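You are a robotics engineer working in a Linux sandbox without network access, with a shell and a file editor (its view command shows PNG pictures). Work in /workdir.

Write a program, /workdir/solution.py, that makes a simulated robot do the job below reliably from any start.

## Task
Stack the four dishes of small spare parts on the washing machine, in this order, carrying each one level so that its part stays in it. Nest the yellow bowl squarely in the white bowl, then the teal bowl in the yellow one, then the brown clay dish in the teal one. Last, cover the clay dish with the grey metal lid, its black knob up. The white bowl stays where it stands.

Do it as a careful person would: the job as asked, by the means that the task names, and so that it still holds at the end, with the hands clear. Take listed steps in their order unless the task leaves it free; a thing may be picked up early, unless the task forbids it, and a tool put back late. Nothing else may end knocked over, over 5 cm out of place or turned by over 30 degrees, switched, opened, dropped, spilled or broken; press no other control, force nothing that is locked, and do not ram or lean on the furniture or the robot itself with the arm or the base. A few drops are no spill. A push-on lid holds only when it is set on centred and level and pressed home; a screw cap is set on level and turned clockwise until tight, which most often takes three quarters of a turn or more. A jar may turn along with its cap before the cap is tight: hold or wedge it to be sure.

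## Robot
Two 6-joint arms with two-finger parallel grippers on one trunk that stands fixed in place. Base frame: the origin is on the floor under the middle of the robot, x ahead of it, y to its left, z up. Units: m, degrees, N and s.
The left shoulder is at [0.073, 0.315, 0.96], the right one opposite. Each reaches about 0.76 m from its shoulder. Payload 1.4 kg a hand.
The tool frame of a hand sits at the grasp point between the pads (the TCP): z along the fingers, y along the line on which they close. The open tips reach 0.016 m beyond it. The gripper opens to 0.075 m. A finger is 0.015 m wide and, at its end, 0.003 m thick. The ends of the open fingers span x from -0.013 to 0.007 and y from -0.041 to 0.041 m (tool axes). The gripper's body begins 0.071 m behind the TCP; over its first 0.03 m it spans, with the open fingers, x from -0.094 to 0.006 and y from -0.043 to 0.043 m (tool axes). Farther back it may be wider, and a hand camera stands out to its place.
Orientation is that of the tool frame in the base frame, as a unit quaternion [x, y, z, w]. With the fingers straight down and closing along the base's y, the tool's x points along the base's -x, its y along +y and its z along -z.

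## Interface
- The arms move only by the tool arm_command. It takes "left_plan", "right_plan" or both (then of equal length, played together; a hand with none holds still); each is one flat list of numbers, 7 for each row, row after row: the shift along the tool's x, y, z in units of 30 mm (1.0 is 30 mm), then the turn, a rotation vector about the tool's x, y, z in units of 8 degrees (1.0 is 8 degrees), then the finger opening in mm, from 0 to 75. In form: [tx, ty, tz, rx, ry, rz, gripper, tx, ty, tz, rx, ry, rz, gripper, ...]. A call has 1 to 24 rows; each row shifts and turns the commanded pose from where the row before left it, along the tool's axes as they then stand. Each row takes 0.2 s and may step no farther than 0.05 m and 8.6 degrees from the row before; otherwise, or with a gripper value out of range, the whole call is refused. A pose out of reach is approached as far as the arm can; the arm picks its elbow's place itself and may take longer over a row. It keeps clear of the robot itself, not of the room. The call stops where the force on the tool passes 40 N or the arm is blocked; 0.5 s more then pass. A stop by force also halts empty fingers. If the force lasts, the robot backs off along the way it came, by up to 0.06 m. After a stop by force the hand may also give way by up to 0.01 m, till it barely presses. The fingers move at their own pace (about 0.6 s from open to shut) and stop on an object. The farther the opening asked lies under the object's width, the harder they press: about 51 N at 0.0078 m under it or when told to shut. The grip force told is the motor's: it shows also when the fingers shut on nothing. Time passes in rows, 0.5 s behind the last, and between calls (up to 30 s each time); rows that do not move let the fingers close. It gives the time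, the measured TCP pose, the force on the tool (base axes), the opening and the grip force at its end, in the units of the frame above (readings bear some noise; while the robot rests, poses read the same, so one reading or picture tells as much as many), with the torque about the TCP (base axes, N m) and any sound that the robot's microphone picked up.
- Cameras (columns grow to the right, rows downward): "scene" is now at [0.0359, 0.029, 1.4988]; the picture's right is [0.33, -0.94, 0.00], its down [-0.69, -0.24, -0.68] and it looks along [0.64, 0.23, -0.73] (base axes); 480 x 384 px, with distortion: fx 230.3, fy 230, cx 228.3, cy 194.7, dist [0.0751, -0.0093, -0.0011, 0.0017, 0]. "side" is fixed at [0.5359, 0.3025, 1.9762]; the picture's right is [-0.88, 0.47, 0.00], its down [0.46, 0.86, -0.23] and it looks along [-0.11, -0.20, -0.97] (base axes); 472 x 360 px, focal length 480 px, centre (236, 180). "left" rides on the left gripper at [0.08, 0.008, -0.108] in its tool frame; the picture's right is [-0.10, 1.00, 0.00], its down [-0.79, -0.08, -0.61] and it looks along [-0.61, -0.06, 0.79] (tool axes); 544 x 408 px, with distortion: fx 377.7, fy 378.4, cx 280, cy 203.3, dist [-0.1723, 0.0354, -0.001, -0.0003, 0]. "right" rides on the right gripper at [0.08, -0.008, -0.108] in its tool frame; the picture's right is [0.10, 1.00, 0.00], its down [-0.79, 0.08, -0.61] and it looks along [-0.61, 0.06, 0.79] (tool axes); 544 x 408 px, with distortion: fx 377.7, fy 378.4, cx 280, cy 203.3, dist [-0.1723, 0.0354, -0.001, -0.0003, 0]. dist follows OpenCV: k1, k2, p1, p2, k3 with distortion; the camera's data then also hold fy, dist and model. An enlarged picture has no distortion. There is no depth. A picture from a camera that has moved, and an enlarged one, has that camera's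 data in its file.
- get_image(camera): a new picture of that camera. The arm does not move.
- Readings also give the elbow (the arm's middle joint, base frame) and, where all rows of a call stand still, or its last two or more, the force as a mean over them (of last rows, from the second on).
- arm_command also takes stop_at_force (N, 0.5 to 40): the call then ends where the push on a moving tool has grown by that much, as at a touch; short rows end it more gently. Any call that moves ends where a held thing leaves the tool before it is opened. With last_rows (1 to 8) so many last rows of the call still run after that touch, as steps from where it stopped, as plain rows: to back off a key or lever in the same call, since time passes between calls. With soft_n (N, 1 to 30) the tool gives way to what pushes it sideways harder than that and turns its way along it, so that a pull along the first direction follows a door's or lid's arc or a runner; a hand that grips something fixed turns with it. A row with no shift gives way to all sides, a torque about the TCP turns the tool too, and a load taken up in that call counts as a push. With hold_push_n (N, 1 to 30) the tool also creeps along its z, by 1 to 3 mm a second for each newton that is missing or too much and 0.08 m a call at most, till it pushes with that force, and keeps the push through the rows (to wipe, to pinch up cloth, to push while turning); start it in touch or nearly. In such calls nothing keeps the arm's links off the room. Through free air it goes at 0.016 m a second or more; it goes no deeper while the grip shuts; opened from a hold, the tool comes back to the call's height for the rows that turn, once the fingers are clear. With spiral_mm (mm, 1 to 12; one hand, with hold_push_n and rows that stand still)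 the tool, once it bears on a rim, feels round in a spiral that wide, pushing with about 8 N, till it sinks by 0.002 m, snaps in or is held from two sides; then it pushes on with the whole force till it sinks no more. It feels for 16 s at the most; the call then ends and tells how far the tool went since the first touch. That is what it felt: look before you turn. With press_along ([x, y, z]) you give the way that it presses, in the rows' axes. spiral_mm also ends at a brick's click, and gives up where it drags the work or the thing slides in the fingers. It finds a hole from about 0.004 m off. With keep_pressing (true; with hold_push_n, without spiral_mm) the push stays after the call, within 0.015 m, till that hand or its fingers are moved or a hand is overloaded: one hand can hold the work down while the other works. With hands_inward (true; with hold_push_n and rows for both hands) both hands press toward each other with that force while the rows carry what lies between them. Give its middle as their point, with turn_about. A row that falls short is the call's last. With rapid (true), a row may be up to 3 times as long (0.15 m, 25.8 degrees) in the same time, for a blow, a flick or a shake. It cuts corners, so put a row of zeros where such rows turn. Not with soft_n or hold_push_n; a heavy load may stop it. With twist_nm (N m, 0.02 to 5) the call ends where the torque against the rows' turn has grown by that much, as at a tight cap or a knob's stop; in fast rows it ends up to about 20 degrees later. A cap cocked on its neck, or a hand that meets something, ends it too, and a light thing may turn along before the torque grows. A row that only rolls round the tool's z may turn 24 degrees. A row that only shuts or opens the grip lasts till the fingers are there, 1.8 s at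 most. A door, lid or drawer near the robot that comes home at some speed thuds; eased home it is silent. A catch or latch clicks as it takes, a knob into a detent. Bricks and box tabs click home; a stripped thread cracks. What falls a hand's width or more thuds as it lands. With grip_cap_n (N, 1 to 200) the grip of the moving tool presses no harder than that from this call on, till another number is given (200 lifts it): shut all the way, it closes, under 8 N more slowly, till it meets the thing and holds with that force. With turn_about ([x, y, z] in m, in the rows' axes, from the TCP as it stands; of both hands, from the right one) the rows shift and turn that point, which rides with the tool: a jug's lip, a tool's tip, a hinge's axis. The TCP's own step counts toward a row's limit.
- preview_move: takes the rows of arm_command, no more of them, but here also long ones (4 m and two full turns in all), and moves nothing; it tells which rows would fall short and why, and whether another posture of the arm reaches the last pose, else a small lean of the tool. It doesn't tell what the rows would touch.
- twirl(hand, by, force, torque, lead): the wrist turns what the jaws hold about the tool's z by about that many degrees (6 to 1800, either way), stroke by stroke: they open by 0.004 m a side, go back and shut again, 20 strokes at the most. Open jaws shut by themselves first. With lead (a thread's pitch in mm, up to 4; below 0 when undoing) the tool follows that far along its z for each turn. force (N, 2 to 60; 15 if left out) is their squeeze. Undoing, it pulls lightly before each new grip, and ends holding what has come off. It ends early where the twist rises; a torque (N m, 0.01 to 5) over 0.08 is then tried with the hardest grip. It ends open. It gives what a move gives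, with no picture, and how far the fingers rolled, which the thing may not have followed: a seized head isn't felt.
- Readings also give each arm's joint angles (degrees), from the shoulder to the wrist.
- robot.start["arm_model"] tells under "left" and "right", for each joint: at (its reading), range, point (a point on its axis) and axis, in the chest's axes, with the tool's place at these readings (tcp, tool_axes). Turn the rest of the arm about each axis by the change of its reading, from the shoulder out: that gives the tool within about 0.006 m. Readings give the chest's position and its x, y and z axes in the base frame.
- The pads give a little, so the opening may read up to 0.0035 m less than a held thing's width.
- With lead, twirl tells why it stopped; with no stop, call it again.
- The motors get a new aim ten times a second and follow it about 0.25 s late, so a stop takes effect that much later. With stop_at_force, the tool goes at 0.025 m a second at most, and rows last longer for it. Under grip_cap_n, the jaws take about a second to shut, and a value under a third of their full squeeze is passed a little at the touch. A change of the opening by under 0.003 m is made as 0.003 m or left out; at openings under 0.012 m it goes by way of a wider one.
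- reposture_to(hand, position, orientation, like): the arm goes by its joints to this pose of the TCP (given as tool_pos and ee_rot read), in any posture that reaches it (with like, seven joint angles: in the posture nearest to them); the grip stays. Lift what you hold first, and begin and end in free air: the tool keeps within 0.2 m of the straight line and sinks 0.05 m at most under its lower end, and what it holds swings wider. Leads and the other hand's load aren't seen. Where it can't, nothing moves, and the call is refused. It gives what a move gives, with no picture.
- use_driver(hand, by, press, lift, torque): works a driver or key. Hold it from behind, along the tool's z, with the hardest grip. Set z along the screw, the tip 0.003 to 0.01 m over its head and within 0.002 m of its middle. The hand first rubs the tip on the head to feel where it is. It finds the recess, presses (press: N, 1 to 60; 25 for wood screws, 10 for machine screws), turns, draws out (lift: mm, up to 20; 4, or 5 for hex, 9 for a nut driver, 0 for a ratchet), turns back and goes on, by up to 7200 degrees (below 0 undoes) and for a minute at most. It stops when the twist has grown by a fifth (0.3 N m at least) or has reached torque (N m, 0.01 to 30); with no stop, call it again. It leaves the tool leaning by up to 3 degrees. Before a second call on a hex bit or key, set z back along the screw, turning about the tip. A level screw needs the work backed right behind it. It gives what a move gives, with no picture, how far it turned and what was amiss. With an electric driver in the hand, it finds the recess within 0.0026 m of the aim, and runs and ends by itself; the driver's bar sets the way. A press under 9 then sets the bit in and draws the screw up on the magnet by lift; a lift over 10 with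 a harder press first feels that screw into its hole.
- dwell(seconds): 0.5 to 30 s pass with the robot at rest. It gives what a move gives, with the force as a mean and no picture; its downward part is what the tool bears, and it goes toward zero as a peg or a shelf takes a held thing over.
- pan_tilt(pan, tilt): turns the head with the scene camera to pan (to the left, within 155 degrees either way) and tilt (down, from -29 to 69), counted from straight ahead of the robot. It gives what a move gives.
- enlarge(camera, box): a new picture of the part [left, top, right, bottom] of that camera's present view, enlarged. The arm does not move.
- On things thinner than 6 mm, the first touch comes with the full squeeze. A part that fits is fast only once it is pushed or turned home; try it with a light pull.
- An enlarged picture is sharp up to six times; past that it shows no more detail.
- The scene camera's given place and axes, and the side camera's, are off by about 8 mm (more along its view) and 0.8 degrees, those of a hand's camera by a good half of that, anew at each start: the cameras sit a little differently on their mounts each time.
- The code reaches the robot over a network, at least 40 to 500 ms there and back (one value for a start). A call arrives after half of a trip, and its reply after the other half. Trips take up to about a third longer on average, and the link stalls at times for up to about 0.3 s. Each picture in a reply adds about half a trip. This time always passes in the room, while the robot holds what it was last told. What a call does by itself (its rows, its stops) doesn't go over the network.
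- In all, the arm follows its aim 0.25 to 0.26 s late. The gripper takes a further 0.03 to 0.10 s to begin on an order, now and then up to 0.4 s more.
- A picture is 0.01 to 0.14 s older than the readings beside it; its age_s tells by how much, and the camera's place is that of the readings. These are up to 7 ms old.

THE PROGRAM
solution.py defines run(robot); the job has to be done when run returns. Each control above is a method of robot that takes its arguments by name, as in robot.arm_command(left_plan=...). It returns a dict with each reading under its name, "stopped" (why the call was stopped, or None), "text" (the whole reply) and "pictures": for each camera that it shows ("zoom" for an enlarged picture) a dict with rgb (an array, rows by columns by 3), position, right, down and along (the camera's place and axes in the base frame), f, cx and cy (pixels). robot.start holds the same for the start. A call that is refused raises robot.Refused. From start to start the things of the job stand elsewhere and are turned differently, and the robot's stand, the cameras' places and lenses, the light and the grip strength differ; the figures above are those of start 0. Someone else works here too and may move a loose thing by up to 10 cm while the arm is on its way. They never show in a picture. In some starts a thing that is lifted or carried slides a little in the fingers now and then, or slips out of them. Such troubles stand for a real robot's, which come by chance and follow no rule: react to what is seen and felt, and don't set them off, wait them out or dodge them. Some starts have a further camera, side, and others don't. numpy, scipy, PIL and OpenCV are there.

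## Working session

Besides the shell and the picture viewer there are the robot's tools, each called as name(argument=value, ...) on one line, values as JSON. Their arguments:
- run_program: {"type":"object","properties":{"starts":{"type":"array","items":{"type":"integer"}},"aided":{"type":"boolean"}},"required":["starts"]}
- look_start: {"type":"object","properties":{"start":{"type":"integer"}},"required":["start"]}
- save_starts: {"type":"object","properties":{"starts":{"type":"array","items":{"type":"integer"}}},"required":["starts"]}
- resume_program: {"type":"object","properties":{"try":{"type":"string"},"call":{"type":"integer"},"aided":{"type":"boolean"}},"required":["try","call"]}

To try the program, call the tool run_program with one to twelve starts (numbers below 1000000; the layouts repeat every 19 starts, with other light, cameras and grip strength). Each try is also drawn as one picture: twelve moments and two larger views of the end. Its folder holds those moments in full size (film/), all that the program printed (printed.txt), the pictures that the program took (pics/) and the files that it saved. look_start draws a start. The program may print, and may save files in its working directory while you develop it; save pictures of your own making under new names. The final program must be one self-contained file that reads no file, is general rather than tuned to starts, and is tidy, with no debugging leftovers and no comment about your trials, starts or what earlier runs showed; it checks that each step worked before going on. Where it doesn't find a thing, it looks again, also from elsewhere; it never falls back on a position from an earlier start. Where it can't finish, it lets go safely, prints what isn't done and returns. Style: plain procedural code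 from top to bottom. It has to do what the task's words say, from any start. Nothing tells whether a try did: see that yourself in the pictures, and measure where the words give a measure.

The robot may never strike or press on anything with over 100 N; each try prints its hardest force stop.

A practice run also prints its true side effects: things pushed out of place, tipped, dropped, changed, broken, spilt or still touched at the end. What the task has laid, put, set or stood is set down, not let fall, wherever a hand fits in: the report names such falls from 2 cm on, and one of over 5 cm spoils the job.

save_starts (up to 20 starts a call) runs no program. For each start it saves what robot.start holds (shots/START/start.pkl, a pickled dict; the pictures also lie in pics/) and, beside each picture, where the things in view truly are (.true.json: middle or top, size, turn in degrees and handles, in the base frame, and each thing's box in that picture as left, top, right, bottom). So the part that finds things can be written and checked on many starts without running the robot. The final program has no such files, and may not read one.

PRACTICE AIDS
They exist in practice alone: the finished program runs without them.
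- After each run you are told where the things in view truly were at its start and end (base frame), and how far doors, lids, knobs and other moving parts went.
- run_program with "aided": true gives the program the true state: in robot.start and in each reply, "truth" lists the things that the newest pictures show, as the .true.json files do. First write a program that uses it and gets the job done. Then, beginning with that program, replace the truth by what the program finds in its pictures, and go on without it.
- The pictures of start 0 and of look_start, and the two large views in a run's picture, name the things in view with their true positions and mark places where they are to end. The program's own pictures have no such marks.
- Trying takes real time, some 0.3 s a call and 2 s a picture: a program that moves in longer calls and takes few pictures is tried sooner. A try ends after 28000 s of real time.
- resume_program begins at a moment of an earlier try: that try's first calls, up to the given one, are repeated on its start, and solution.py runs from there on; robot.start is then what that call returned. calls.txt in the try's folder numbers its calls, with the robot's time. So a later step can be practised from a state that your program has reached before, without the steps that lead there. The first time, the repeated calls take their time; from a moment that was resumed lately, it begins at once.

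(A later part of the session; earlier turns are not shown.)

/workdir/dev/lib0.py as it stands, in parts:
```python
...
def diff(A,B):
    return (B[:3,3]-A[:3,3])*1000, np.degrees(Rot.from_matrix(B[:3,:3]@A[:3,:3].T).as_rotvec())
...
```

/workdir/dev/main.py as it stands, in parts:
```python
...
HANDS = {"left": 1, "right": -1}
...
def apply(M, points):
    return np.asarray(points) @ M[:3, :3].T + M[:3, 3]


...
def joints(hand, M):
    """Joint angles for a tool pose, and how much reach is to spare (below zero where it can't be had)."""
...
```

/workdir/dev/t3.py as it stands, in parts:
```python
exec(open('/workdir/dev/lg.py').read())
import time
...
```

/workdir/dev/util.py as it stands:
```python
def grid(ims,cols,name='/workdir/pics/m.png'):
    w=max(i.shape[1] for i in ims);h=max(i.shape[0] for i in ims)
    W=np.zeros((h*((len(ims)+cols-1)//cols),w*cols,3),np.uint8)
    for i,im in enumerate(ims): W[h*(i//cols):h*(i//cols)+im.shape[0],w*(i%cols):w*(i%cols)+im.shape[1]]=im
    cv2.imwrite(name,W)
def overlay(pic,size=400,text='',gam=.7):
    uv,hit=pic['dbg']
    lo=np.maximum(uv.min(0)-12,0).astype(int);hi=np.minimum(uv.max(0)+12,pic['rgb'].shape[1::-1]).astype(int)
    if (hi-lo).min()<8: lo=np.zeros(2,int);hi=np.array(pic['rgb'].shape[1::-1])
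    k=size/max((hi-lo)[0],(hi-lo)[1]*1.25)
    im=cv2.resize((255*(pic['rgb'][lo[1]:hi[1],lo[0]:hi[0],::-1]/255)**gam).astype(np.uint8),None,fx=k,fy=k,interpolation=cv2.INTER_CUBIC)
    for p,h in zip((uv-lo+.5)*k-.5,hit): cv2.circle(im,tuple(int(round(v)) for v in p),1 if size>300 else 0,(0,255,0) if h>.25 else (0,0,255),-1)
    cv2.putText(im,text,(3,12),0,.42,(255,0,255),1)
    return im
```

```bash
cd /workdir && cat > dev/lg.py <<'E'
exec(open('/workdir/dev/main.py').read());exec(open('/workdir/dev/dbg.py').read())
exec(open('/workdir/dev/util.py').read())
import glob,sys,builtins
print=builtins.print
def load(run):
    r,_,s=str(run).partition(':')
    d=sorted(glob.glob('/workdir/runs/%03d_start%s'%(int(r),s or '*')))[0]
    return pickle.load(open(d+'/log.pkl','rb'))
def getpic(L,n):
    p=dict(L['pics'][n]['pic']);p['rgb']=cv2.imdecode(L['pics'][n]['png'],1);return p
def fitpic(L,f):
    p=getpic(L,f['n']);p['position']=f['position'];p['dbg']=f['dbg'];return p
E
cat > dev/pr.sh <<'E'
# usage: pr.sh RUN[:START] [grep pattern] [width]
r=${1%%:*}; s='*'; case $1 in *:*) s=${1##*:};; esac
for d in /workdir/runs/$(printf %03d $r)_start$s; do echo "== $d"; f=$d/dbg.txt; [ -f $f ] || f=$d/printed.txt; grep -v '^\.\.\.\.' $f | grep -E "${2:-.}" | sed 's/, /,/g; s/\[ */[/g; s/  */ /g' | cut -c1-${3:-210}; done
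E
sh dev/pr.sh 11:5 | sed -n 8,200p
```

```text
 fit 7 scene white d [14.9 -0.7 -14.6] tilt [-0.1 -0.5] m 0.84 c 0.98 dbt 1.3 err [-5. -9. -15.]
plan yellow left 120 120 40 0.3
 fit 8 left yellow d [5.6 12.8 6.9] tilt [1.3 0.1] m 0.83 c 1.00 dbt 0.6 err [3. 4. -7.]
 fit 9 left yellow d [2.5 0.8 0.8] tilt [1.5 0.4] m 0.77 c 1.00 dbt 0.6 err [6. 4. -6.]
 fit 10 left yellow d [1.2 -0.9 1. ] tilt [1.3 0.4] m 0.73 c 0.97 dbt 1.5 err [7. 3. -5.]
 fit 11 left yellow d [-1.8 -1.6 0.2] tilt [1.2 0.4] m 0.71 c 0.99 dbt 1.9 err [5. 2. -5.]
 fit 12 left yellow d [-0.7 -1.1 -0. ] tilt [1.2 0.3] m 0.67 c 0.99 dbt 1.8 err [5. 1. -5.]
 before close t 37.3 w 0.0451 0.0 F [3.3,0.7,0.3] lag [3. 1. 0.] | white [0.51,0.054,0.883] -1 90.0 | yellow [0.45,0.254,0.883] 0 90.0 | part [0. 0.] 0
 touch t 41.9 w 0.0026 8.7 F [2.4,0.3,0.7] lag [2. 1. -1.] | white [0.51,0.054,0.883] -1 90.0 | yellow [0.451,0.258,0.884] 1 93.0 | part [-1. 0.] 1
 closed t 43.1 w 0.0024 14.5 F [1.6,0.2,-0.5] lag [2. 1. -1.] | white [0.51,0.054,0.883] -1 90.0 | yellow [0.451,0.258,0.884] 1 93.0 | part [-1. 0.] 1
 fit 13 scene yellow d [0.9 3.3 0.1] tilt [0.2 1.5] m 0.74 c 0.92 dbt 1.8 err [-2. -9. -15.]
 lifted t 45.9 w 0.0024 15.1 F [-1.4,0.0,-4.1] lag [-5. -0. -9.] | white [0.51,0.054,0.883] -1 90.0 | yellow [0.452,0.256,0.902] 1 91.0 | part [-1. 0.] 1
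 fit 14 scene yellow d [-0.7 1. -0.3] tilt [-0.9 0.1] m 0.78 c 0.97 dbt 1.5 err [-1. -10. -15.]
 beside t 50.5 w 0.0024 14.9 F [0.9,0.9,0.8] lag [-0. 2. 2.] | white [0.51,0.054,0.883] 0 90.0 | yellow [0.46,0.223,0.971] 1 87.0 | part [0. 1.] 1
 fit 15 scene white d [0.7 0.3 -0.6] tilt [0.3 -0.5] m 0.86 c 0.97 dbt 1.2 err [-5. -9. -15.]
 fit 16 scene yellow d [-1.7 0.4 -1.5] tilt [1.7 -0.8] m 0.77 c 0.93 dbt 1.6 err [-6. -9. -14.]
 hover off [-1.6 -0.2 -2.3] 1.9
 over t 58.2 w 0.0024 15.6 F [2.2,-1.8,0.6] lag [-2. 4. -1.] | white [0.51,0.054,0.883] 0 90.0 | yellow [0.508,0.054,0.964] 1 70.0 | part [-1. 1.] 1
 fit 17 scene yellow d [0.3 0.3 0.8] tilt [0.3 -0.1] m 0.68 c 0.94 dbt 1.7 err [-6. -10. -14.]
 hover off [-1. 0. -0.7] 0.3
 hover t 64.5 w 0.0024 14.7 F [-5.4,2.6,-3.9] lag [-1. 2. -6.] | white [0.51,0.054,0.883] 0 90.0 | yellow [0.51,0.054,0.91] 1 70.0 | part [-1. 1.] 1
 fit 18 scene yellow d [-0.4 -0.9 -0.9] tilt [0. 0.1] m 0.69 c 0.94 dbt 1.5 err [-5. -9. -15.]
 bear [-0.2 -0.6 11. ] [0. 0.1] sunk -0.2 excess 4.2
 down t 66.1 w 0.0024 14.8 F [1.3,-1.2,0.6] lag [-0. 3. -2.] | white [0.51,0.054,0.883] 0 90.0 | yellow [0.51,0.053,0.91] 1 70.0 | part [0. 1.] 1
 fit 19 scene yellow d [-0.7 -0. 0.9] tilt [-0.2 0.8] m 0.70 c 0.94 dbt 1.5 err [-6. -10. -15.]
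 bear [-0.2 -1.6 10.9] [-0.2 0.8] sunk 0.5 excess 7.7
 down t 67.7 w 0.0024 14.7 F [3.9,-1.2,1.1] lag [0. 2. 1.] | white [0.51,0.054,0.883] 0 90.0 | yellow [0.51,0.053,0.91] 1 70.0 | part [0. 0.] 1
 seated t 67.7 w 0.0024 14.7 F [3.9,-1.2,1.1] lag [0. 2. 1.] | white [0.51,0.054,0.883] 0 90.0 | yellow [0.51,0.053,0.91] 1 70.0 | part [0. 0.] 1
 clear t 83.0 w 0.0749 0.1 F [-1.9,-1.8,-2.8] lag [-1. -0. 0.] | white [0.51,0.054,0.883] -1 90.0 | yellow [0.51,0.053,0.906] 3 69.0
 fit 20 scene yellow d [0.3 0.5 6.1] tilt [-1.2 2.3] m 0.74 c 0.97 dbt 1.4 err [-4. -10. -15.]
 stands? yellow [0.3 0.5 6.1] [-1.2 2.3]
plan teal right -130 -130 40 0.3
 fit 21 right teal d [5.5 18.6 25.9] tilt [-2.5 2.8] m 0.80 c 1.00 dbt 0.9 err [-1. 6. 11.]
 fit 22 right teal d [-1.3 -0.6 -1.6] tilt [-2.9 2.9] m 0.81 c 1.00 dbt 2.4 err [-2. 5. 9.]
 fit 23 right teal d [0.7 -2.2 -1.5] tilt [-3. 2.7] m 0.66 c 0.97 dbt 1.4 err [-1. 3. 8.]
 fit 24 right teal d [1. -1.7 -0.4] tilt [-3.5 2.9] m 0.71 c 0.98 dbt 1.7 err [0. 1. 7.]
 fit 25 right teal d [-0.4 0.7 0.8] tilt [-3.4 2.9] m 0.70 c 0.98 dbt 1.7 err [-0. 2. 8.]
 before close t 110.6 w 0.0451 0.1 F [2.2,0.6,-1.4] lag [-3. -1. -12.] | yellow [0.51,0.053,0.906] 3 69.0 | teal [0.63,-0.136,0.883] 0 90.0 | part [0. 0.] 0
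 touch t 115.2 w 0.0026 8.6 F [0.6,0.3,-0.5] lag [-3. -1. -12.] | yellow [0.51,0.053,0.906] 3 69.0 | teal [0.635,-0.142,0.885] 2 81.0 | part [-11. 17.] 2
 closed t 116.4 w 0.0024 15.4 F [1.4,2.0,-0.3] lag [-3. -1. -12.] | yellow [0.51,0.053,0.906] 3 69.0 | teal [0.635,-0.142,0.885] 2 81.0 | part [-11. 17.] 2
 fit 26 scene teal d [3.1 -7.8 4.1] tilt [0.3 -1.9] m 0.60 c 0.89 dbt 2.6 err [-10. -11. -13.]
 lifted t 119.1 w 0.0024 14.6 F [-0.7,-1.2,-3.1] lag [-4. -1. -15.] | yellow [0.51,0.053,0.906] 3 69.0 | teal [0.636,-0.144,0.903] 2 80.0 | part [-11. 18.] 2
 fit 27 scene teal d [3.6 -0.7 -0.7] tilt [0.5 0.8] m 0.60 c 0.90 dbt 2.3 err [-8. -11. -15.]
 beside t 124.5 w 0.0024 14.6 F [0.5,0.2,1.0] lag [-3. -3. 3.] | yellow [0.51,0.053,0.906] 3 69.0 | teal [0.607,-0.095,0.986] 1 85.0 | part [-12. 16.] 1
 fit 28 scene yellow d [-0.1 0. 0. ] tilt [-1.2 2.4] m 0.68 c 0.97 dbt 1.2 err [-4. -10. -15.]
 fit 29 scene teal d [4.3 1.1 -2.2] tilt [0.9 1.7] m 0.70 c 0.88 dbt 1.8 err [-6. -11. -14.]
 hover off [3.3 1.6 -4.4] 2.0
 fit 30 scene teal d [-0.6 1.1 -0.5] tilt [-0.5 -0.3] m 0.73 c 0.87 dbt 1.7 err [-6. -10. -14.]
 hover off [-0.9 1. -0. ] 0.6
 over t 138.3 w 0.0024 14.9 F [-1.7,-2.1,-3.3] lag [-2. -3. -10.] | yellow [0.5,0.067,0.906] 3 72.0 | teal [0.51,0.056,0.989] 1 103.0 | part [-16. 11.] 1
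 fit 31 scene teal d [-0. -0.8 3.2] tilt [-1.9 -1.2] m 0.73 c 0.87 dbt 1.8 err [-6. -10. -15.]
 hover off [3.8 -0.7 9.3] 2.2
 fit 32 scene teal d [-1.5 2.3 -2.2] tilt [-1.3 1.5] m 0.70 c 0.86 dbt 1.8 err [-6. -10. -15.]
 hover off [-1.8 -0.8 -3.2] 1.9
 fit 33 scene teal d [0.6 -1.1 0.8] tilt [0.2 -0.1] m 0.73 c 0.89 dbt 1.8 err [-5. -10. -14.]
 hover off [1.4 -0.4 -0. ] 0.2
 hover t 154.9 w 0.0024 14.7 F [2.9,5.0,2.4] lag [-3. 5. 7.] | yellow [0.506,0.061,0.909] 4 67.0 | teal [0.512,0.054,0.949] 1 103.0 | part [-18. 13.] 1
 fit 34 scene teal d [0.3 -0.1 0.1] tilt [0.4 0.1] m 0.70 c 0.88 dbt 1.7 err [-5. -10. -15.]
 bear [0.4 -1. 4.4] [0.4 0.1] sunk 7.6 excess 0.0
 down t 156.5 w 0.0024 14.8 F [2.2,2.8,1.9] lag [-2. 4. 4.] | yellow [0.507,0.06,0.91] 5 67.0 | teal [0.511,0.054,0.942] 0 103.0 | part [-18. 12.] 0
 fit 35 scene teal d [-0.2 -0.5 -0.2] tilt [0.1 -0.3] m 0.55 c 0.88 dbt 1.8 err [-5. -9. -14.]
 bear [0.5 0. 1.2] [0.1 -0.3] sunk 3.2 excess 0.0
 down t 158.1 w 0.0024 15.0 F [2.8,3.4,3.4] lag [-2. 5. 5.] | yellow [0.508,0.06,0.91] 6 67.0 | teal [0.511,0.054,0.938] 0 103.0 | part [-18. 13.] 0
 fit 36 scene teal d [-0.5 0.3 0.5] tilt [-0.1 -0.8] m 0.56 c 0.88 dbt 1.7 err [-6. -10. -15.]
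 bear [-0. 2.6 0.4] [-0.1 -0.8] sunk 1.0 excess 3.0
 down t 159.7 w 0.0024 15.0 F [2.7,4.3,3.6] lag [-2. 6. 7.] | yellow [0.507,0.06,0.91] 5 67.0 | teal [0.511,0.057,0.938] 1 103.0 | part [-19. 12.] 1
 fit 37 scene teal d [-0.2 0. 0.1] tilt [-0.3 -0.8] m 0.56 c 0.88 dbt 1.8 err [-5. -10. -14.]
 bear [-0.4 3. 0.3] [-0.3 -0.8] sunk 0.2 excess 6.8
 down t 161.3 w 0.0024 14.8 F [4.8,5.1,6.2] lag [-2. 8. 10.] | yellow [0.507,0.061,0.909] 4 67.0 | teal [0.51,0.057,0.937] 1 104.0 | part [-18. 12.] 1
 seated t 161.3 w 0.0024 14.8 F [4.8,5.1,6.2] lag [-2. 8. 10.] | yellow [0.507,0.061,0.909] 4 67.0 | teal [0.51,0.057,0.937] 1 104.0 | part [-18. 12.] 1
 clear t 179.0 w 0.0749 0.1 F [-2.7,2.2,-6.0] lag [-1. -0. 2.] | yellow [0.504,0.055,0.906] 2 59.0 | teal [0.504,0.053,0.934] 9 94.0
 fit 38 scene teal d [-7.9 3.5 -4.1] tilt [-3.2 8.4] m 0.75 c 0.99 dbt 1.3 err [-5. -10. -15.]
 stands? teal [-7.9 3.5 -4.1] [-3.2 8.4]
 fit 39 scene teal d [0. -0. -0.] tilt [-3.2 8.4] m 0.75 c 0.99 dbt 1.3 err [-5. -10. -15.]
 fit 40 scene yellow d [-11.2 1.7 6.2] tilt [-4. 3.1] m 0.32 c 0.10 dbt 2.9 err [-8. -10. -9.]
 fit 42 scene yellow d [0.5 14.2 7.6] tilt [0.2 -0. ] m 0.09 c 0.14 dbt 7.4 err [464. 189. -15.]
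Traceback (most recent call last):
 File "solution.py",line 845,in run
 plain_run(robot)
 ~~~~~~~~~^^^^^^^
 File "solution.py",line 792,in run
 survey([name,below])
 ~~~~~~^^^^^^^^^^^^^^^
 File "solution.py",line 767,in survey
 raise Setback(f"the {WORDS[name]} is nowhere to be seen")
<run_path>.Setback: the yellow bowl is nowhere to be seen
```

```bash
cd /workdir && sh dev/pr.sh 11:17 | sed -n '/plan teal/,$p' | head -48; sh dev/pr.sh 11:3 | sed -n '/plan clay/,/plan lid/p' | grep -v fit;  sh dev/pr.sh 11:3 | sed -n '/plan lid/,$p' | head -16
```

```text
plan teal right 130 120 60 9.2
 fit 23 right teal d [12.1 -2.1 25.7] tilt [-2. -2.2] m 0.75 c 1.00 dbt 0.6 err [-2. 5. 15.]
 fit 24 right teal d [0.7 5. -0.3] tilt [-1.5 -1.8] m 0.88 c 1.00 dbt 1.7 err [-1. 10. 15.]
 fit 25 right teal d [-1.6 0.9 -0.6] tilt [-1.6 -2. ] m 0.87 c 1.00 dbt 1.4 err [-3. 11. 14.]
 fit 26 right teal d [-0. 0.4 0.9] tilt [-1.7 -1.9] m 0.78 c 1.00 dbt 1.4 err [-3. 11. 15.]
 before close t 105.9 w 0.045 0.1 F [16.3,4.5,0.5] lag [0. -1. -12.] | yellow [0.612,0.129,0.896] 2 84.0 | teal [0.73,-0.061,0.883] 0 90.0 | part [0. 0.] 0
 touch t 110.1 w 0.0029 8.3 F [5.0,1.3,0.7] lag [1. -1. -6.] | yellow [0.612,0.129,0.896] 2 84.0 | teal [0.733,-0.054,0.885] 2 97.0 | part [21. 9.] 2
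 closed t 111.1 w 0.0025 16.2 F [4.9,1.5,-0.2] lag [1. -1. -6.] | yellow [0.612,0.129,0.896] 2 84.0 | teal [0.733,-0.054,0.885] 2 97.0 | part [21. 9.] 2
 fit 27 scene teal d [1.7 9.2 3.7] tilt [2.2 3. ] m 0.52 c 0.17 dbt 2.5 err [-17. 5. -9.]
The teal bowl: the head doesn't see it in the hand.
 SETBACK t 112.5 w 0.0025 15.5 F [-7.4,-2.4,-3.0] lag [-2. -1. -6.] | yellow [0.612,0.129,0.896] 2 84.0 | teal [0.73,-0.054,0.901] 3 97.0 | part [21. 8.] 3
 fit 28 scene teal d [-5.7 -5.4 -5.3] tilt [0.9 1.1] m 0.05 c 0.00 dbt 5.3 err [-139. 182. 30.]
 fit 29 scene teal d [-0.9 7.9 0.3] tilt [1.5 -0. ] m 0.75 c 0.98 dbt 1.8 err [-16. 6. -11.]
 fit 30 scene yellow d [-0.3 -0.1 0.3] tilt [-0.7 0. ] m 0.60 c 0.94 dbt 1.7 err [-15. 6. -10.]
plan teal right 140 120 65 9.7
 fit 31 right teal d [12.4 -4.3 25. ] tilt [-1.6 -1.7] m 0.82 c 1.00 dbt 0.9 err [-1. 2. 14.]
 fit 32 right teal d [-2.4 7.5 -0.3] tilt [-1.9 -1.7] m 0.80 c 1.00 dbt 1.7 err [-4. 10. 14.]
 fit 33 right teal d [-0.6 -3.7 1.9] tilt [-2.8 -2.7] m 0.73 c 1.00 dbt 1.5 err [-4. 7. 16.]
 fit 34 right teal d [-0.2 -5.1 -3.6] tilt [-1.8 -2.6] m 0.77 c 1.00 dbt 1.7 err [-5. 2. 12.]
 fit 35 right teal d [-0.7 4. 2.1] tilt [-2.6 -2.8] m 0.71 c 1.00 dbt 1.2 err [-5. 6. 14.]
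 fit 36 right teal d [0.2 -2.4 -2.5] tilt [-1.8 -2.5] m 0.75 c 1.00 dbt 1.9 err [-5. 3. 12.]
The teal bowl: the fingers don't get round it.
 SETBACK t 171.3 w 0.0446 0.1 F [-9.1,-1.5,-2.0] lag [-0. -0. -10.] | yellow [0.612,0.129,0.896] 2 84.0 | teal [0.729,-0.053,0.883] 0 97.0 | part [21. 9.] 0
 fit 37 scene teal d [-7.6 -4.5 -4.7] tilt [0.8 1.6] m 0.06 c 0.00 dbt 5.2 err [-141. 183. 31.]
 fit 38 scene teal d [-0.4 -0.1 0.4] tilt [1.6 0. ] m 0.75 c 0.98 dbt 1.8 err [-16. 6. -10.]
 fit 39 scene yellow d [0. -0. 0.] tilt [-0.7 0. ] m 0.60 c 0.94 dbt 1.7 err [-15. 6. -10.]
plan teal right 140 120 65 9.4
 fit 40 right teal d [11. -5.4 25.3] tilt [-2.9 -3.3] m 0.82 c 1.00 dbt 0.6 err [-2. 2. 15.]
 fit 41 right teal d [-2.4 3.1 -2.2] tilt [-1.5 -1.9] m 0.81 c 1.00 dbt 2.2 err [-6. 4. 13.]
 fit 42 right teal d [0.6 -0.4 1. ] tilt [-1.8 -2.4] m 0.75 c 1.00 dbt 1.8 err [-5. 4. 14.]
 fit 43 right teal d [0.7 -1.4 -1. ] tilt [-1.6 -2.4] m 0.78 c 1.00 dbt 1.7 err [-4. 3. 13.]
 fit 44 right teal d [-0.6 -2.1 -0.3] tilt [-1.8 -2.8] m 0.73 c 1.00 dbt 1.9 err [-5. 1. 13.]
 fit 45 right teal d [-0. 0.7 0.8] tilt [-1.9 -2.8] m 0.72 c 1.00 dbt 1.6 err [-5. 2. 13.]
 before close t 215.6 w 0.045 0.0 F [7.0,0.8,-1.0] lag [2. -1. -11.] | yellow [0.612,0.129,0.896] 2 84.0 | teal [0.729,-0.053,0.883] 0 97.0 | part [21. 9.] 0
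 touch t 219.7 w 0.0072 33.6 F [3.6,0.7,-0.4] lag [0. -2. -11.] | yellow [0.612,0.129,0.896] 2 84.0 | teal [0.726,-0.054,0.885] 2 96.0 | part [22. 9.] 2
 closed t 220.7 w 0.0072 34.1 F [3.6,0.9,-0.3] lag [0. -2. -11.] | yellow [0.612,0.129,0.896] 2 84.0 | teal [0.726,-0.054,0.885] 2 96.0 | part [22. 9.] 2
 fit 46 scene teal d [-2.8 1.1 1.5] tilt [0.4 0.6] m 0.43 c 0.29 dbt 3.8 err [-15. 6. -12.]
The teal bowl: the head doesn't see it in the hand.
 SETBACK t 222.1 w 0.0072 33.4 F [-5.4,-1.3,-2.5] lag [-1. -3. -13.] | yellow [0.612,0.129,0.896] 2 84.0 | teal [0.725,-0.054,0.9] 1 96.0 | part [21. 9.] 1
 fit 47 scene teal d [-6.3 -5.2 -4.4] tilt [-0.2 2.4] m 0.05 c 0.00 dbt 5.6 err [-136. 183. 31.]
 fit 48 scene teal d [-3.5 -0.6 0.2] tilt [1.6 0. ] m 0.77 c 0.97 dbt 1.7 err [-17. 6. -10.]
 fit 49 scene yellow d [0. 0. -0.1] tilt [-0.7 0. ] m 0.59 c 0.94 dbt 1.7 err [-15. 6. -10.]
plan teal right 140 120 65 8.9
 fit 50 right teal d [12.5 -2.8 23.8] tilt [-1.8 -1.9] m 0.83 c 1.00 dbt 0.6 err [-2. 4. 14.]
 fit 51 right teal d [-2.8 -0.3 -0.5] tilt [-1.4 -1.6] m 0.81 c 1.00 dbt 2.3 err [-5. 4. 13.]
 fit 52 right teal d [-0.3 1.8 2.5] tilt [-2.7 -2.7] m 0.72 c 1.00 dbt 1.4 err [-5. 6. 16.]
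 fit 53 right teal d [-0.3 -2.1 -2.1] tilt [-1.7 -2.6] m 0.77 c 1.00 dbt 1.8 err [-5. 4. 14.]
 fit 54 right teal d [0.4 -1.2 0.4] tilt [-1.9 -2.5] m 0.74 c 1.00 dbt 1.7 err [-5. 3. 14.]
plan clay left 120 120 45 0.4
 before close t 184.8 w 0.0445 0.0 F [2.2,0.4,1.2] lag [-0. -1. 4.] | teal [0.562,0.055,0.933] 1 107.0 | clay [0.68,0.237,0.878] 0 90.0 | part [0. 0.] 0
 touch t 188.9 w 0.0115 4.2 F [1.0,-0.5,1.9] lag [-1. -2. 4.] | teal [0.562,0.055,0.933] 1 107.0 | clay [0.681,0.241,0.878] 0 92.0 | part [0. 0.] 0
 closed t 190.0 w 0.0085 34.3 F [6.1,-0.2,1.0] lag [0. -2. 5.] | teal [0.562,0.055,0.933] 1 107.0 | clay [0.693,0.24,0.879] 1 100.0 | part [4. -1.] 1
 lifted t 194.1 w 0.0085 35.1 F [3.5,-0.1,-1.8] lag [-13. 0. -29.] | teal [0.562,0.055,0.933] 1 107.0 | clay [0.693,0.241,0.888] 2 98.0 | part [4. -2.] 2
 beside t 199.6 w 0.0085 34.4 F [-4.4,0.0,-5.8] lag [-5. 6. -34.] | teal [0.562,0.055,0.933] 1 107.0 | clay [0.657,0.201,1.015] 1 95.0 | part [4. -2.] 1
 hover off [0.4 -0. 3.6] 1.8
 over t 208.6 w 0.0085 34.4 F [-7.0,2.7,-8.4] lag [-8. 5. -29.] | teal [0.562,0.055,0.933] 1 107.0 | clay [0.562,0.055,1.017] 2 79.0 | part [3. -3.] 2
 hover off [-0.4 0.2 2.4] 0.3
 hover t 213.5 w 0.0085 34.7 F [-5.8,2.4,-4.9] lag [-13. 6. -19.] | teal [0.562,0.055,0.933] 1 107.0 | clay [0.56,0.055,0.983] 0 79.0 | part [4. -3.] 0
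 bear [2. -0.8 13.4] [-0.4 0.3] sunk 1.1 excess 2.9
 down t 214.9 w 0.0085 34.9 F [-0.4,-0.5,-0.4] lag [-11. 6. -17.] | teal [0.562,0.055,0.933] 1 107.0 | clay [0.562,0.054,0.982] 0 79.0 | part [4. -3.] 0
 bear [1.7 -0.8 10.8] [-0.3 0.2] sunk 2.6 excess 4.4
 down t 216.2 w 0.0085 34.4 F [0.0,0.3,-0.7] lag [-10. 5. -15.] | teal [0.562,0.055,0.933] 1 107.0 | clay [0.562,0.054,0.979] 0 79.0 | part [4. -3.] 0
 bear [0.9 -0.4 7.1] [0.1 0.1] sunk 3.7 excess 0.0
 down t 217.5 w 0.0085 34.2 F [-0.7,-0.6,-1.9] lag [-11. 5. -15.] | teal [0.562,0.055,0.933] 1 107.0 | clay [0.562,0.054,0.976] 1 79.0 | part [3. -3.] 1
 bear [0.2 -0.2 2.5] [0.2 0.1] sunk 4.6 excess 0.0
 down t 218.8 w 0.0085 34.6 F [1.4,-0.5,0.4] lag [-11. 5. -15.] | teal [0.562,0.055,0.933] 1 107.0 | clay [0.561,0.055,0.971] 1 79.0 | part [3. -3.] 1
 bear [4.1 -2.5 0.3] [-0.6 0.7] sunk 2.2 excess 1.8
 down t 220.2 w 0.0085 34.6 F [4.7,-2.2,1.7] lag [-7. 3. -14.] | teal [0.562,0.055,0.934] 3 107.0 | clay [0.564,0.053,0.969] 1 78.0 | part [4. -3.] 1
 bear [4. -2.7 0.2] [-0.9 0.9] sunk 0.3 excess 5.5
 down t 221.5 w 0.0085 34.7 F [5.9,-1.2,1.3] lag [-5. 2. -11.] | teal [0.561,0.055,0.934] 3 107.0 | clay [0.564,0.053,0.969] 1 78.0 | part [4. -3.] 1
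 bear [3.7 -2.5 0.4] [-0.8 0.8] sunk -0.0 excess 9.5
 down t 222.8 w 0.0085 34.7 F [-2.4,1.4,-2.1] lag [-6. 2. -8.] | teal [0.561,0.056,0.934] 3 107.0 | clay [0.564,0.053,0.969] 1 78.0 | part [4. -3.] 1
 bear [3.9 -2.5 0.3] [-0.6 0.6] sunk 0.1 excess 13.4
 down t 224.2 w 0.0085 34.2 F [-5.0,2.2,-2.8] lag [-6. 1. -4.] | teal [0.561,0.056,0.934] 4 107.0 | clay [0.564,0.053,0.969] 1 79.0 | part [4. -3.] 1
 seated t 224.2 w 0.0085 34.2 F [-5.0,2.2,-2.8] lag [-6. 1. -4.] | teal [0.561,0.056,0.934] 4 107.0 | clay [0.564,0.053,0.969] 1 79.0 | part [4. -3.] 1
 clear t 237.9 w 0.075 0.0 F [0.9,-0.6,1.0] lag [0. -1. 0.] | teal [0.562,0.055,0.933] 1 107.0 | clay [0.564,0.053,0.967] 4 78.0
 stands? clay [1. -0.7 -0.8] [-3.6 3.6]
plan lid left 90 90 50 0.7
plan lid left 90 90 50 0.7
 fit 59 left lid d [-10.9 7.8 1.9] tilt [1.8 2.3] m 0.72 c 1.00 dbt 1.4 err [1. -4. 4.]
 fit 60 left lid d [-0.6 0.3 1.2] tilt [1.7 2.2] m 0.74 c 1.00 dbt 0.4 err [0. -4. 5.]
 fit 61 left lid d [-2.5 -2.6 0.2] tilt [1.7 2.1] m 0.65 c 1.00 dbt 0.4 err [-2. -6. 5.]
 fit 62 left lid d [-0.7 -0.4 0.2] tilt [1.7 2.2] m 0.64 c 1.00 dbt 0.5 err [-3. -7. 5.]
 before close t 260.0 w 0.075 0.1 F [-1.1,2.2,0.2] lag [0. 1. 5.] | clay [0.564,0.053,0.967] 4 78.0 | lid [0.49,-0.138,0.873] 0 -12.0
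 touch t 264.6 w 0.0333 6.3 F [-0.4,1.9,1.0] lag [-0. 0. 5.] | clay [0.564,0.053,0.967] 4 78.0 | lid [0.489,-0.139,0.873] 0 -12.0
 closed t 265.6 w 0.0328 28.3 F [-1.5,1.8,1.0] lag [0. 0. 5.] | clay [0.564,0.053,0.967] 4 78.0 | lid [0.489,-0.139,0.873] 0 -12.0
 fit 63 scene lid d [-0.7 -0.8 -2.6] tilt [-0.7 0.3] m 0.38 c 1.00 dbt 1.8 err [11. -13. 1.]
 lifted t 269.5 w 0.0328 28.7 F [2.6,-2.1,-1.8] lag [-3. 5. -20.] | clay [0.564,0.053,0.967] 4 78.0 | lid [0.49,-0.139,0.887] 0 -12.0
 fit 64 scene lid d [-3.5 -2.7 2. ] tilt [-2.5 2.2] m 0.45 c 1.00 dbt 1.9 err [11. -11. 0.]
 beside t 276.2 w 0.0328 28.0 F [-8.2,7.1,-4.5] lag [-5. -0. -8.] | clay [0.564,0.053,0.967] 4 78.0 | lid [0.495,-0.11,1.024] 2 -9.0
 fit 65 scene clay d [0.8 -0.1 0.3] tilt [-4.5 3.5] m 0.22 c 0.16 dbt 1.8 err [12. -13. 1.]
The lid: the stack is no longer where it was seen.
 SETBACK t 276.2 w 0.0328 28.0 F [-8.2,7.1,-4.5] lag [-5. -0. -8.] | clay [0.564,0.053,0.967] 4 78.0 | lid [0.495,-0.11,1.024] 2 -9.0
 fit 66 scene lid d [-10.1 12.2 -8.6] tilt [-1.8 10.9] m 0.30 c 0.02 dbt 2.1 err [72. 201. 137.]
```

```bash
cd /workdir && cat > dev/pp.py <<'E'
exec(open('/workdir/dev/lg.py').read())
cols=int(sys.argv[1]);w=int(sys.argv[2]);ims=[]
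for a in sys.argv[3:]:
    if ':' in a: L=load(a)
    elif a[0]=='f':
        fs=[f for f in L['fits'] if f['n']==int(a[1:])]
        f=max(fs,key=lambda f:f['match']+.08*(f is fs[0]));ims.append(overlay(fitpic(L,f),w,'%d %s %.2f'%(f['n'],f['name'],f['match'])))
    else:
        im=getpic(L,int(a))['rgb'][...,::-1];k=w/im.shape[1];im=cv2.resize(im,None,fx=k,fy=k,interpolation=cv2.INTER_AREA).copy();cv2.putText(im,a,(3,14),0,.5,(255,0,255),1);ims.append(im)
grid(ims,cols)
E
python3 dev/pp.py 4 340 11:17 26 27 f27 46 11:3 63 64 65 57 11:5 27 29 38 25
```

```text
(no output)
```

View /workdir/pics/m.png

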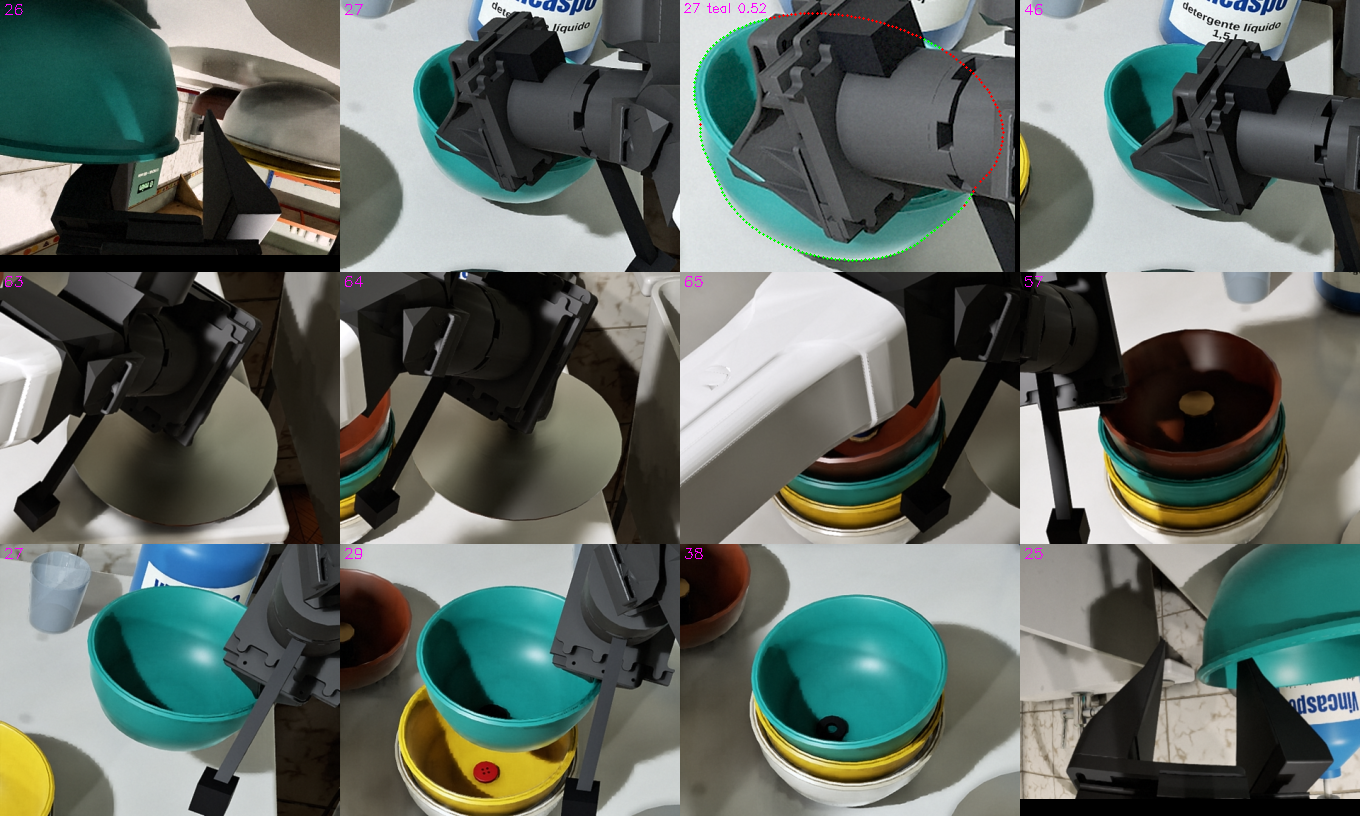

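```bash
cd /workdir && cat > dev/play2.py <<'E'
exec(open('/workdir/dev/lg.py').read())
np.set_printoptions(precision=2,suppress=True,linewidth=200,floatmode='fixed')
for run in sys.argv[1:]:
  L=load(run)
  for h in HANDS:
    ms=[m for m in L['moves'] if m['hand']==h];A=np.array([joints(h,m['aim'])[0] for m in ms]);R=np.array([joints(h,m['read'])[0] for m in ms]);w=np.array([m['width'] for m in ms])
    lag=(A-R)[1:];d=np.diff(R,axis=0);free=(w[1:]>.04)
    out=[]
    for j in range(6):
        s=[]
        for lo,hi in ((.3,2),(2,10),(10,200)):
            p=lag[free&(d[:,j]>lo)&(d[:,j]<hi),j];n=lag[free&(d[:,j]<-lo)&(d[:,j]>-hi),j]
            s.append('%4.2f'%((np.median(p)-np.median(n))/2) if len(p) and len(n) else '  - ')
        big=free&(abs(d[:,j])>.5);X=np.c_[np.ones(big.sum()),np.sign(d[big,j])];c=np.linalg.lstsq(X,lag[big,j],rcond=None)[0]
        out.append('/'.join(s)+' o%+.2f s%.2f'%(c[0],(lag[big,j]-X@c).std()))
    print(run,h[0],' | '.join(out))
E
python3 dev/play2.py 11:0 11:3 11:5 11:17
```

```text
11:0 l 0.20/  - /0.17 o-0.01 s0.13 | 0.63/0.68/0.78 o+0.18 s0.29 | 0.19/0.44/0.48 o-0.28 s0.39 | 0.13/0.33/0.22 o+0.01 s0.33 | 0.14/0.42/  -  o+0.01 s0.22 | 0.08/  - /  -  o-0.02 s0.18
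11:0 r 0.05/  - /0.21 o-0.02 s0.05 |   - /  - /0.59 o-0.03 s0.14 | 0.04/0.21/0.48 o+0.04 s0.27 | -0.04/  - /  -  o-0.18 s0.58 | 0.27/  - /  -  o-0.02 s0.26 | 0.02/  - /  -  o-0.02 s0.01
11:3 l 0.15/0.10/-0.01 o+0.14 s0.19 | 0.84/0.62/0.82 o+0.18 s0.38 | 0.44/0.60/0.54 o-0.20 s0.58 | 0.27/0.19/0.12 o+0.06 s0.43 | 0.05/0.17/  -  o-0.13 s0.30 | 0.34/  - /  -  o-0.17 s0.14
11:3 r   - /  - /0.27 o-0.06 s0.06 | 0.80/0.58/0.70 o+0.10 s0.26 |   - /0.21/0.46 o-0.12 s0.35 | 0.11/  - /  -  o-0.17 s0.23 | 0.37/  - /  -  o-0.10 s0.12 |   - /  - /  -  o-0.04 s0.05
11:5 l 0.07/  - /0.37 o-0.07 s0.10 |   - /0.33/0.35 o+0.02 s0.12 |   - /  - /0.08 o+0.06 s0.06 | 0.39/  - /  -  o+0.00 s0.21 | -0.19/  - /  -  o-0.04 s0.20 |   - /  - /  -  o-0.08 s0.02
11:5 r 0.26/  - /0.21 o+0.08 s0.06 |   - /  - /0.66 o+0.19 s0.15 | 0.68/0.57/0.48 o-0.30 s0.23 | 0.31/0.37/  -  o+0.03 s0.20 | 0.26/  - /  -  o-0.05 s0.18 | -0.01/  - /  -  o+0.11 s0.09
11:17 l   - /  - /  -  o+0.09 s0.12 | 0.54/  - /  -  o-0.06 s0.29 | 0.40/  - /  -  o-0.15 s0.34 | 0.44/0.32/  -  o+0.05 s0.19 | -0.20/  - /  -  o+0.07 s0.03 | -0.03/  - /  -  o-0.05 s0.15
11:17 r 0.11/0.21/0.22 o+0.00 s0.15 | 0.93/0.99/0.60 o-0.48 s0.46 | 0.21/0.46/0.38 o+0.74 s0.74 | 0.09/0.45/0.19 o-0.63 s0.59 | 0.28/0.46/0.54 o+0.05 s0.24 | 0.07/0.29/0.54 o-0.13 s0.23
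```

```bash
cd /workdir && cat > dev/bias.py <<'E'
exec(open('/workdir/dev/lg.py').read())
np.set_printoptions(precision=1,suppress=True,linewidth=200,floatmode='fixed')
C={"clay": 0.028, "lid": 0.023}
tot={}
for run in sys.argv[1:]:
  L=load(run);rows={}
  W=[f for f in L['fits'] if f['name']=='white'][0]['M']
  best={}
  for f in L['fits']:
    if f['n'] is not None and (f['n'] not in best or f['match']>best[f['n']]['match']+.08): best[f['n']]=f
  for f in best.values():
    P=L['pics'][f['n']];t=P['truth'].get(f['name'])
    if P['cam']!='scene' or not t or f['match']<.3: continue
    e=(apply(f['M'],(0,0,C.get(f['name'],.033)))-t['centre'])*1000
    if np.linalg.norm(f['M'][:2,3]-W[:2,3])>.02 or abs(e).max()>35: continue
    held=min(np.linalg.norm(T[:3,3]-t['centre']) for T in P['tools'].values())<.1
    rows.setdefault((f['name'],held),[]).append(e)
  w=np.mean(rows[('white',False)],0)
  print(run,'white',w,*['| %s%s %d %s'%(k[0],'*'*int(k[1]),len(v),np.mean(v,0)-w) for k,v in rows.items() if k[0]!='white'])
  for k,v in rows.items(): tot.setdefault(k,[]).append(np.mean(v,0)-w)
for k,v in tot.items(): print(k,len(v),np.mean(v,0),np.std(v,0))
E
python3 dev/bias.py 7:0 11:0 11:3 11:5 11:17; python3 dev/pp.py 3 500 11:3 f57 f58 f5 11:0 f5 7:0 f43 f35
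```

```text
7:0 white [  3.8   2.2 -12.2] | yellow* 5 [ 0.4  0.2 -0.8] | yellow 1 [ 0.4 -0.5 -1.0] | teal* 5 [-0.2  0.3  0.0] | teal 1 [ 0.7  0.6 -1.2] | clay* 5 [ 1.7  1.1 -2.0] | clay 1 [ 1.9  0.5 -2.1] | lid* 5 [ 2.9  1.5 -2.0] | lid 1 [ 2.9  1.7 -1.3]
11:0 white [  3.9   2.2 -12.3] | yellow* 10 [-0.2  0.0 -0.6] | yellow 2 [ 0.1 -0.5 -0.3] | teal* 9 [-0.1  0.2 -0.1] | teal 2 [ 1.4  0.3 -1.6] | clay* 11 [ 1.5  0.9 -2.2] | clay 6 [ 2.6  0.4 -2.8]
11:3 white [ 10.1 -12.7   1.3] | yellow* 6 [-0.3  0.3  0.0] | yellow 2 [ 1.3 -0.1 -1.6] | teal* 8 [-1.8  0.2  1.3] | teal 2 [0.5 0.6 0.0] | clay* 10 [ 1.2  0.7 -1.4] | clay 6 [ 0.6  0.2 -0.6]
11:5 white [ -4.8  -9.3 -14.9] | yellow* 4 [-1.1 -0.2  0.5] | yellow 3 [-0.5 -0.5  1.6] | teal* 9 [-0.9 -0.6  0.3] | teal 2 [-0.0 -0.3 -0.3]
11:17 white [-15.0   6.1  -9.9] | yellow* 8 [-1.1 -0.3  0.8] | yellow 6 [-0.1  0.2  0.3]
('white', np.False_) 5 [0.0 0.0 0.0] [0.0 0.0 0.0]
('yellow', np.True_) 5 [-0.5  0.0 -0.0] [0.6 0.3 0.6]
('yellow', np.False_) 5 [ 0.2 -0.3 -0.2] [0.6 0.3 1.1]
('teal', np.True_) 4 [-0.8  0.0  0.4] [0.7 0.4 0.5]
('teal', np.False_) 4 [ 0.6  0.3 -0.8] [0.5 0.4 0.7]
('clay', np.True_) 3 [ 1.5  0.9 -1.9] [0.2 0.1 0.4]
('clay', np.False_) 3 [ 1.7  0.4 -1.8] [0.8 0.1 0.9]
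('lid', np.True_) 1 [ 2.9  1.5 -2.0] [0.0 0.0 0.0]
('lid', np.False_) 1 [ 2.9  1.7 -1.3] [0.0 0.0 0.0]
```

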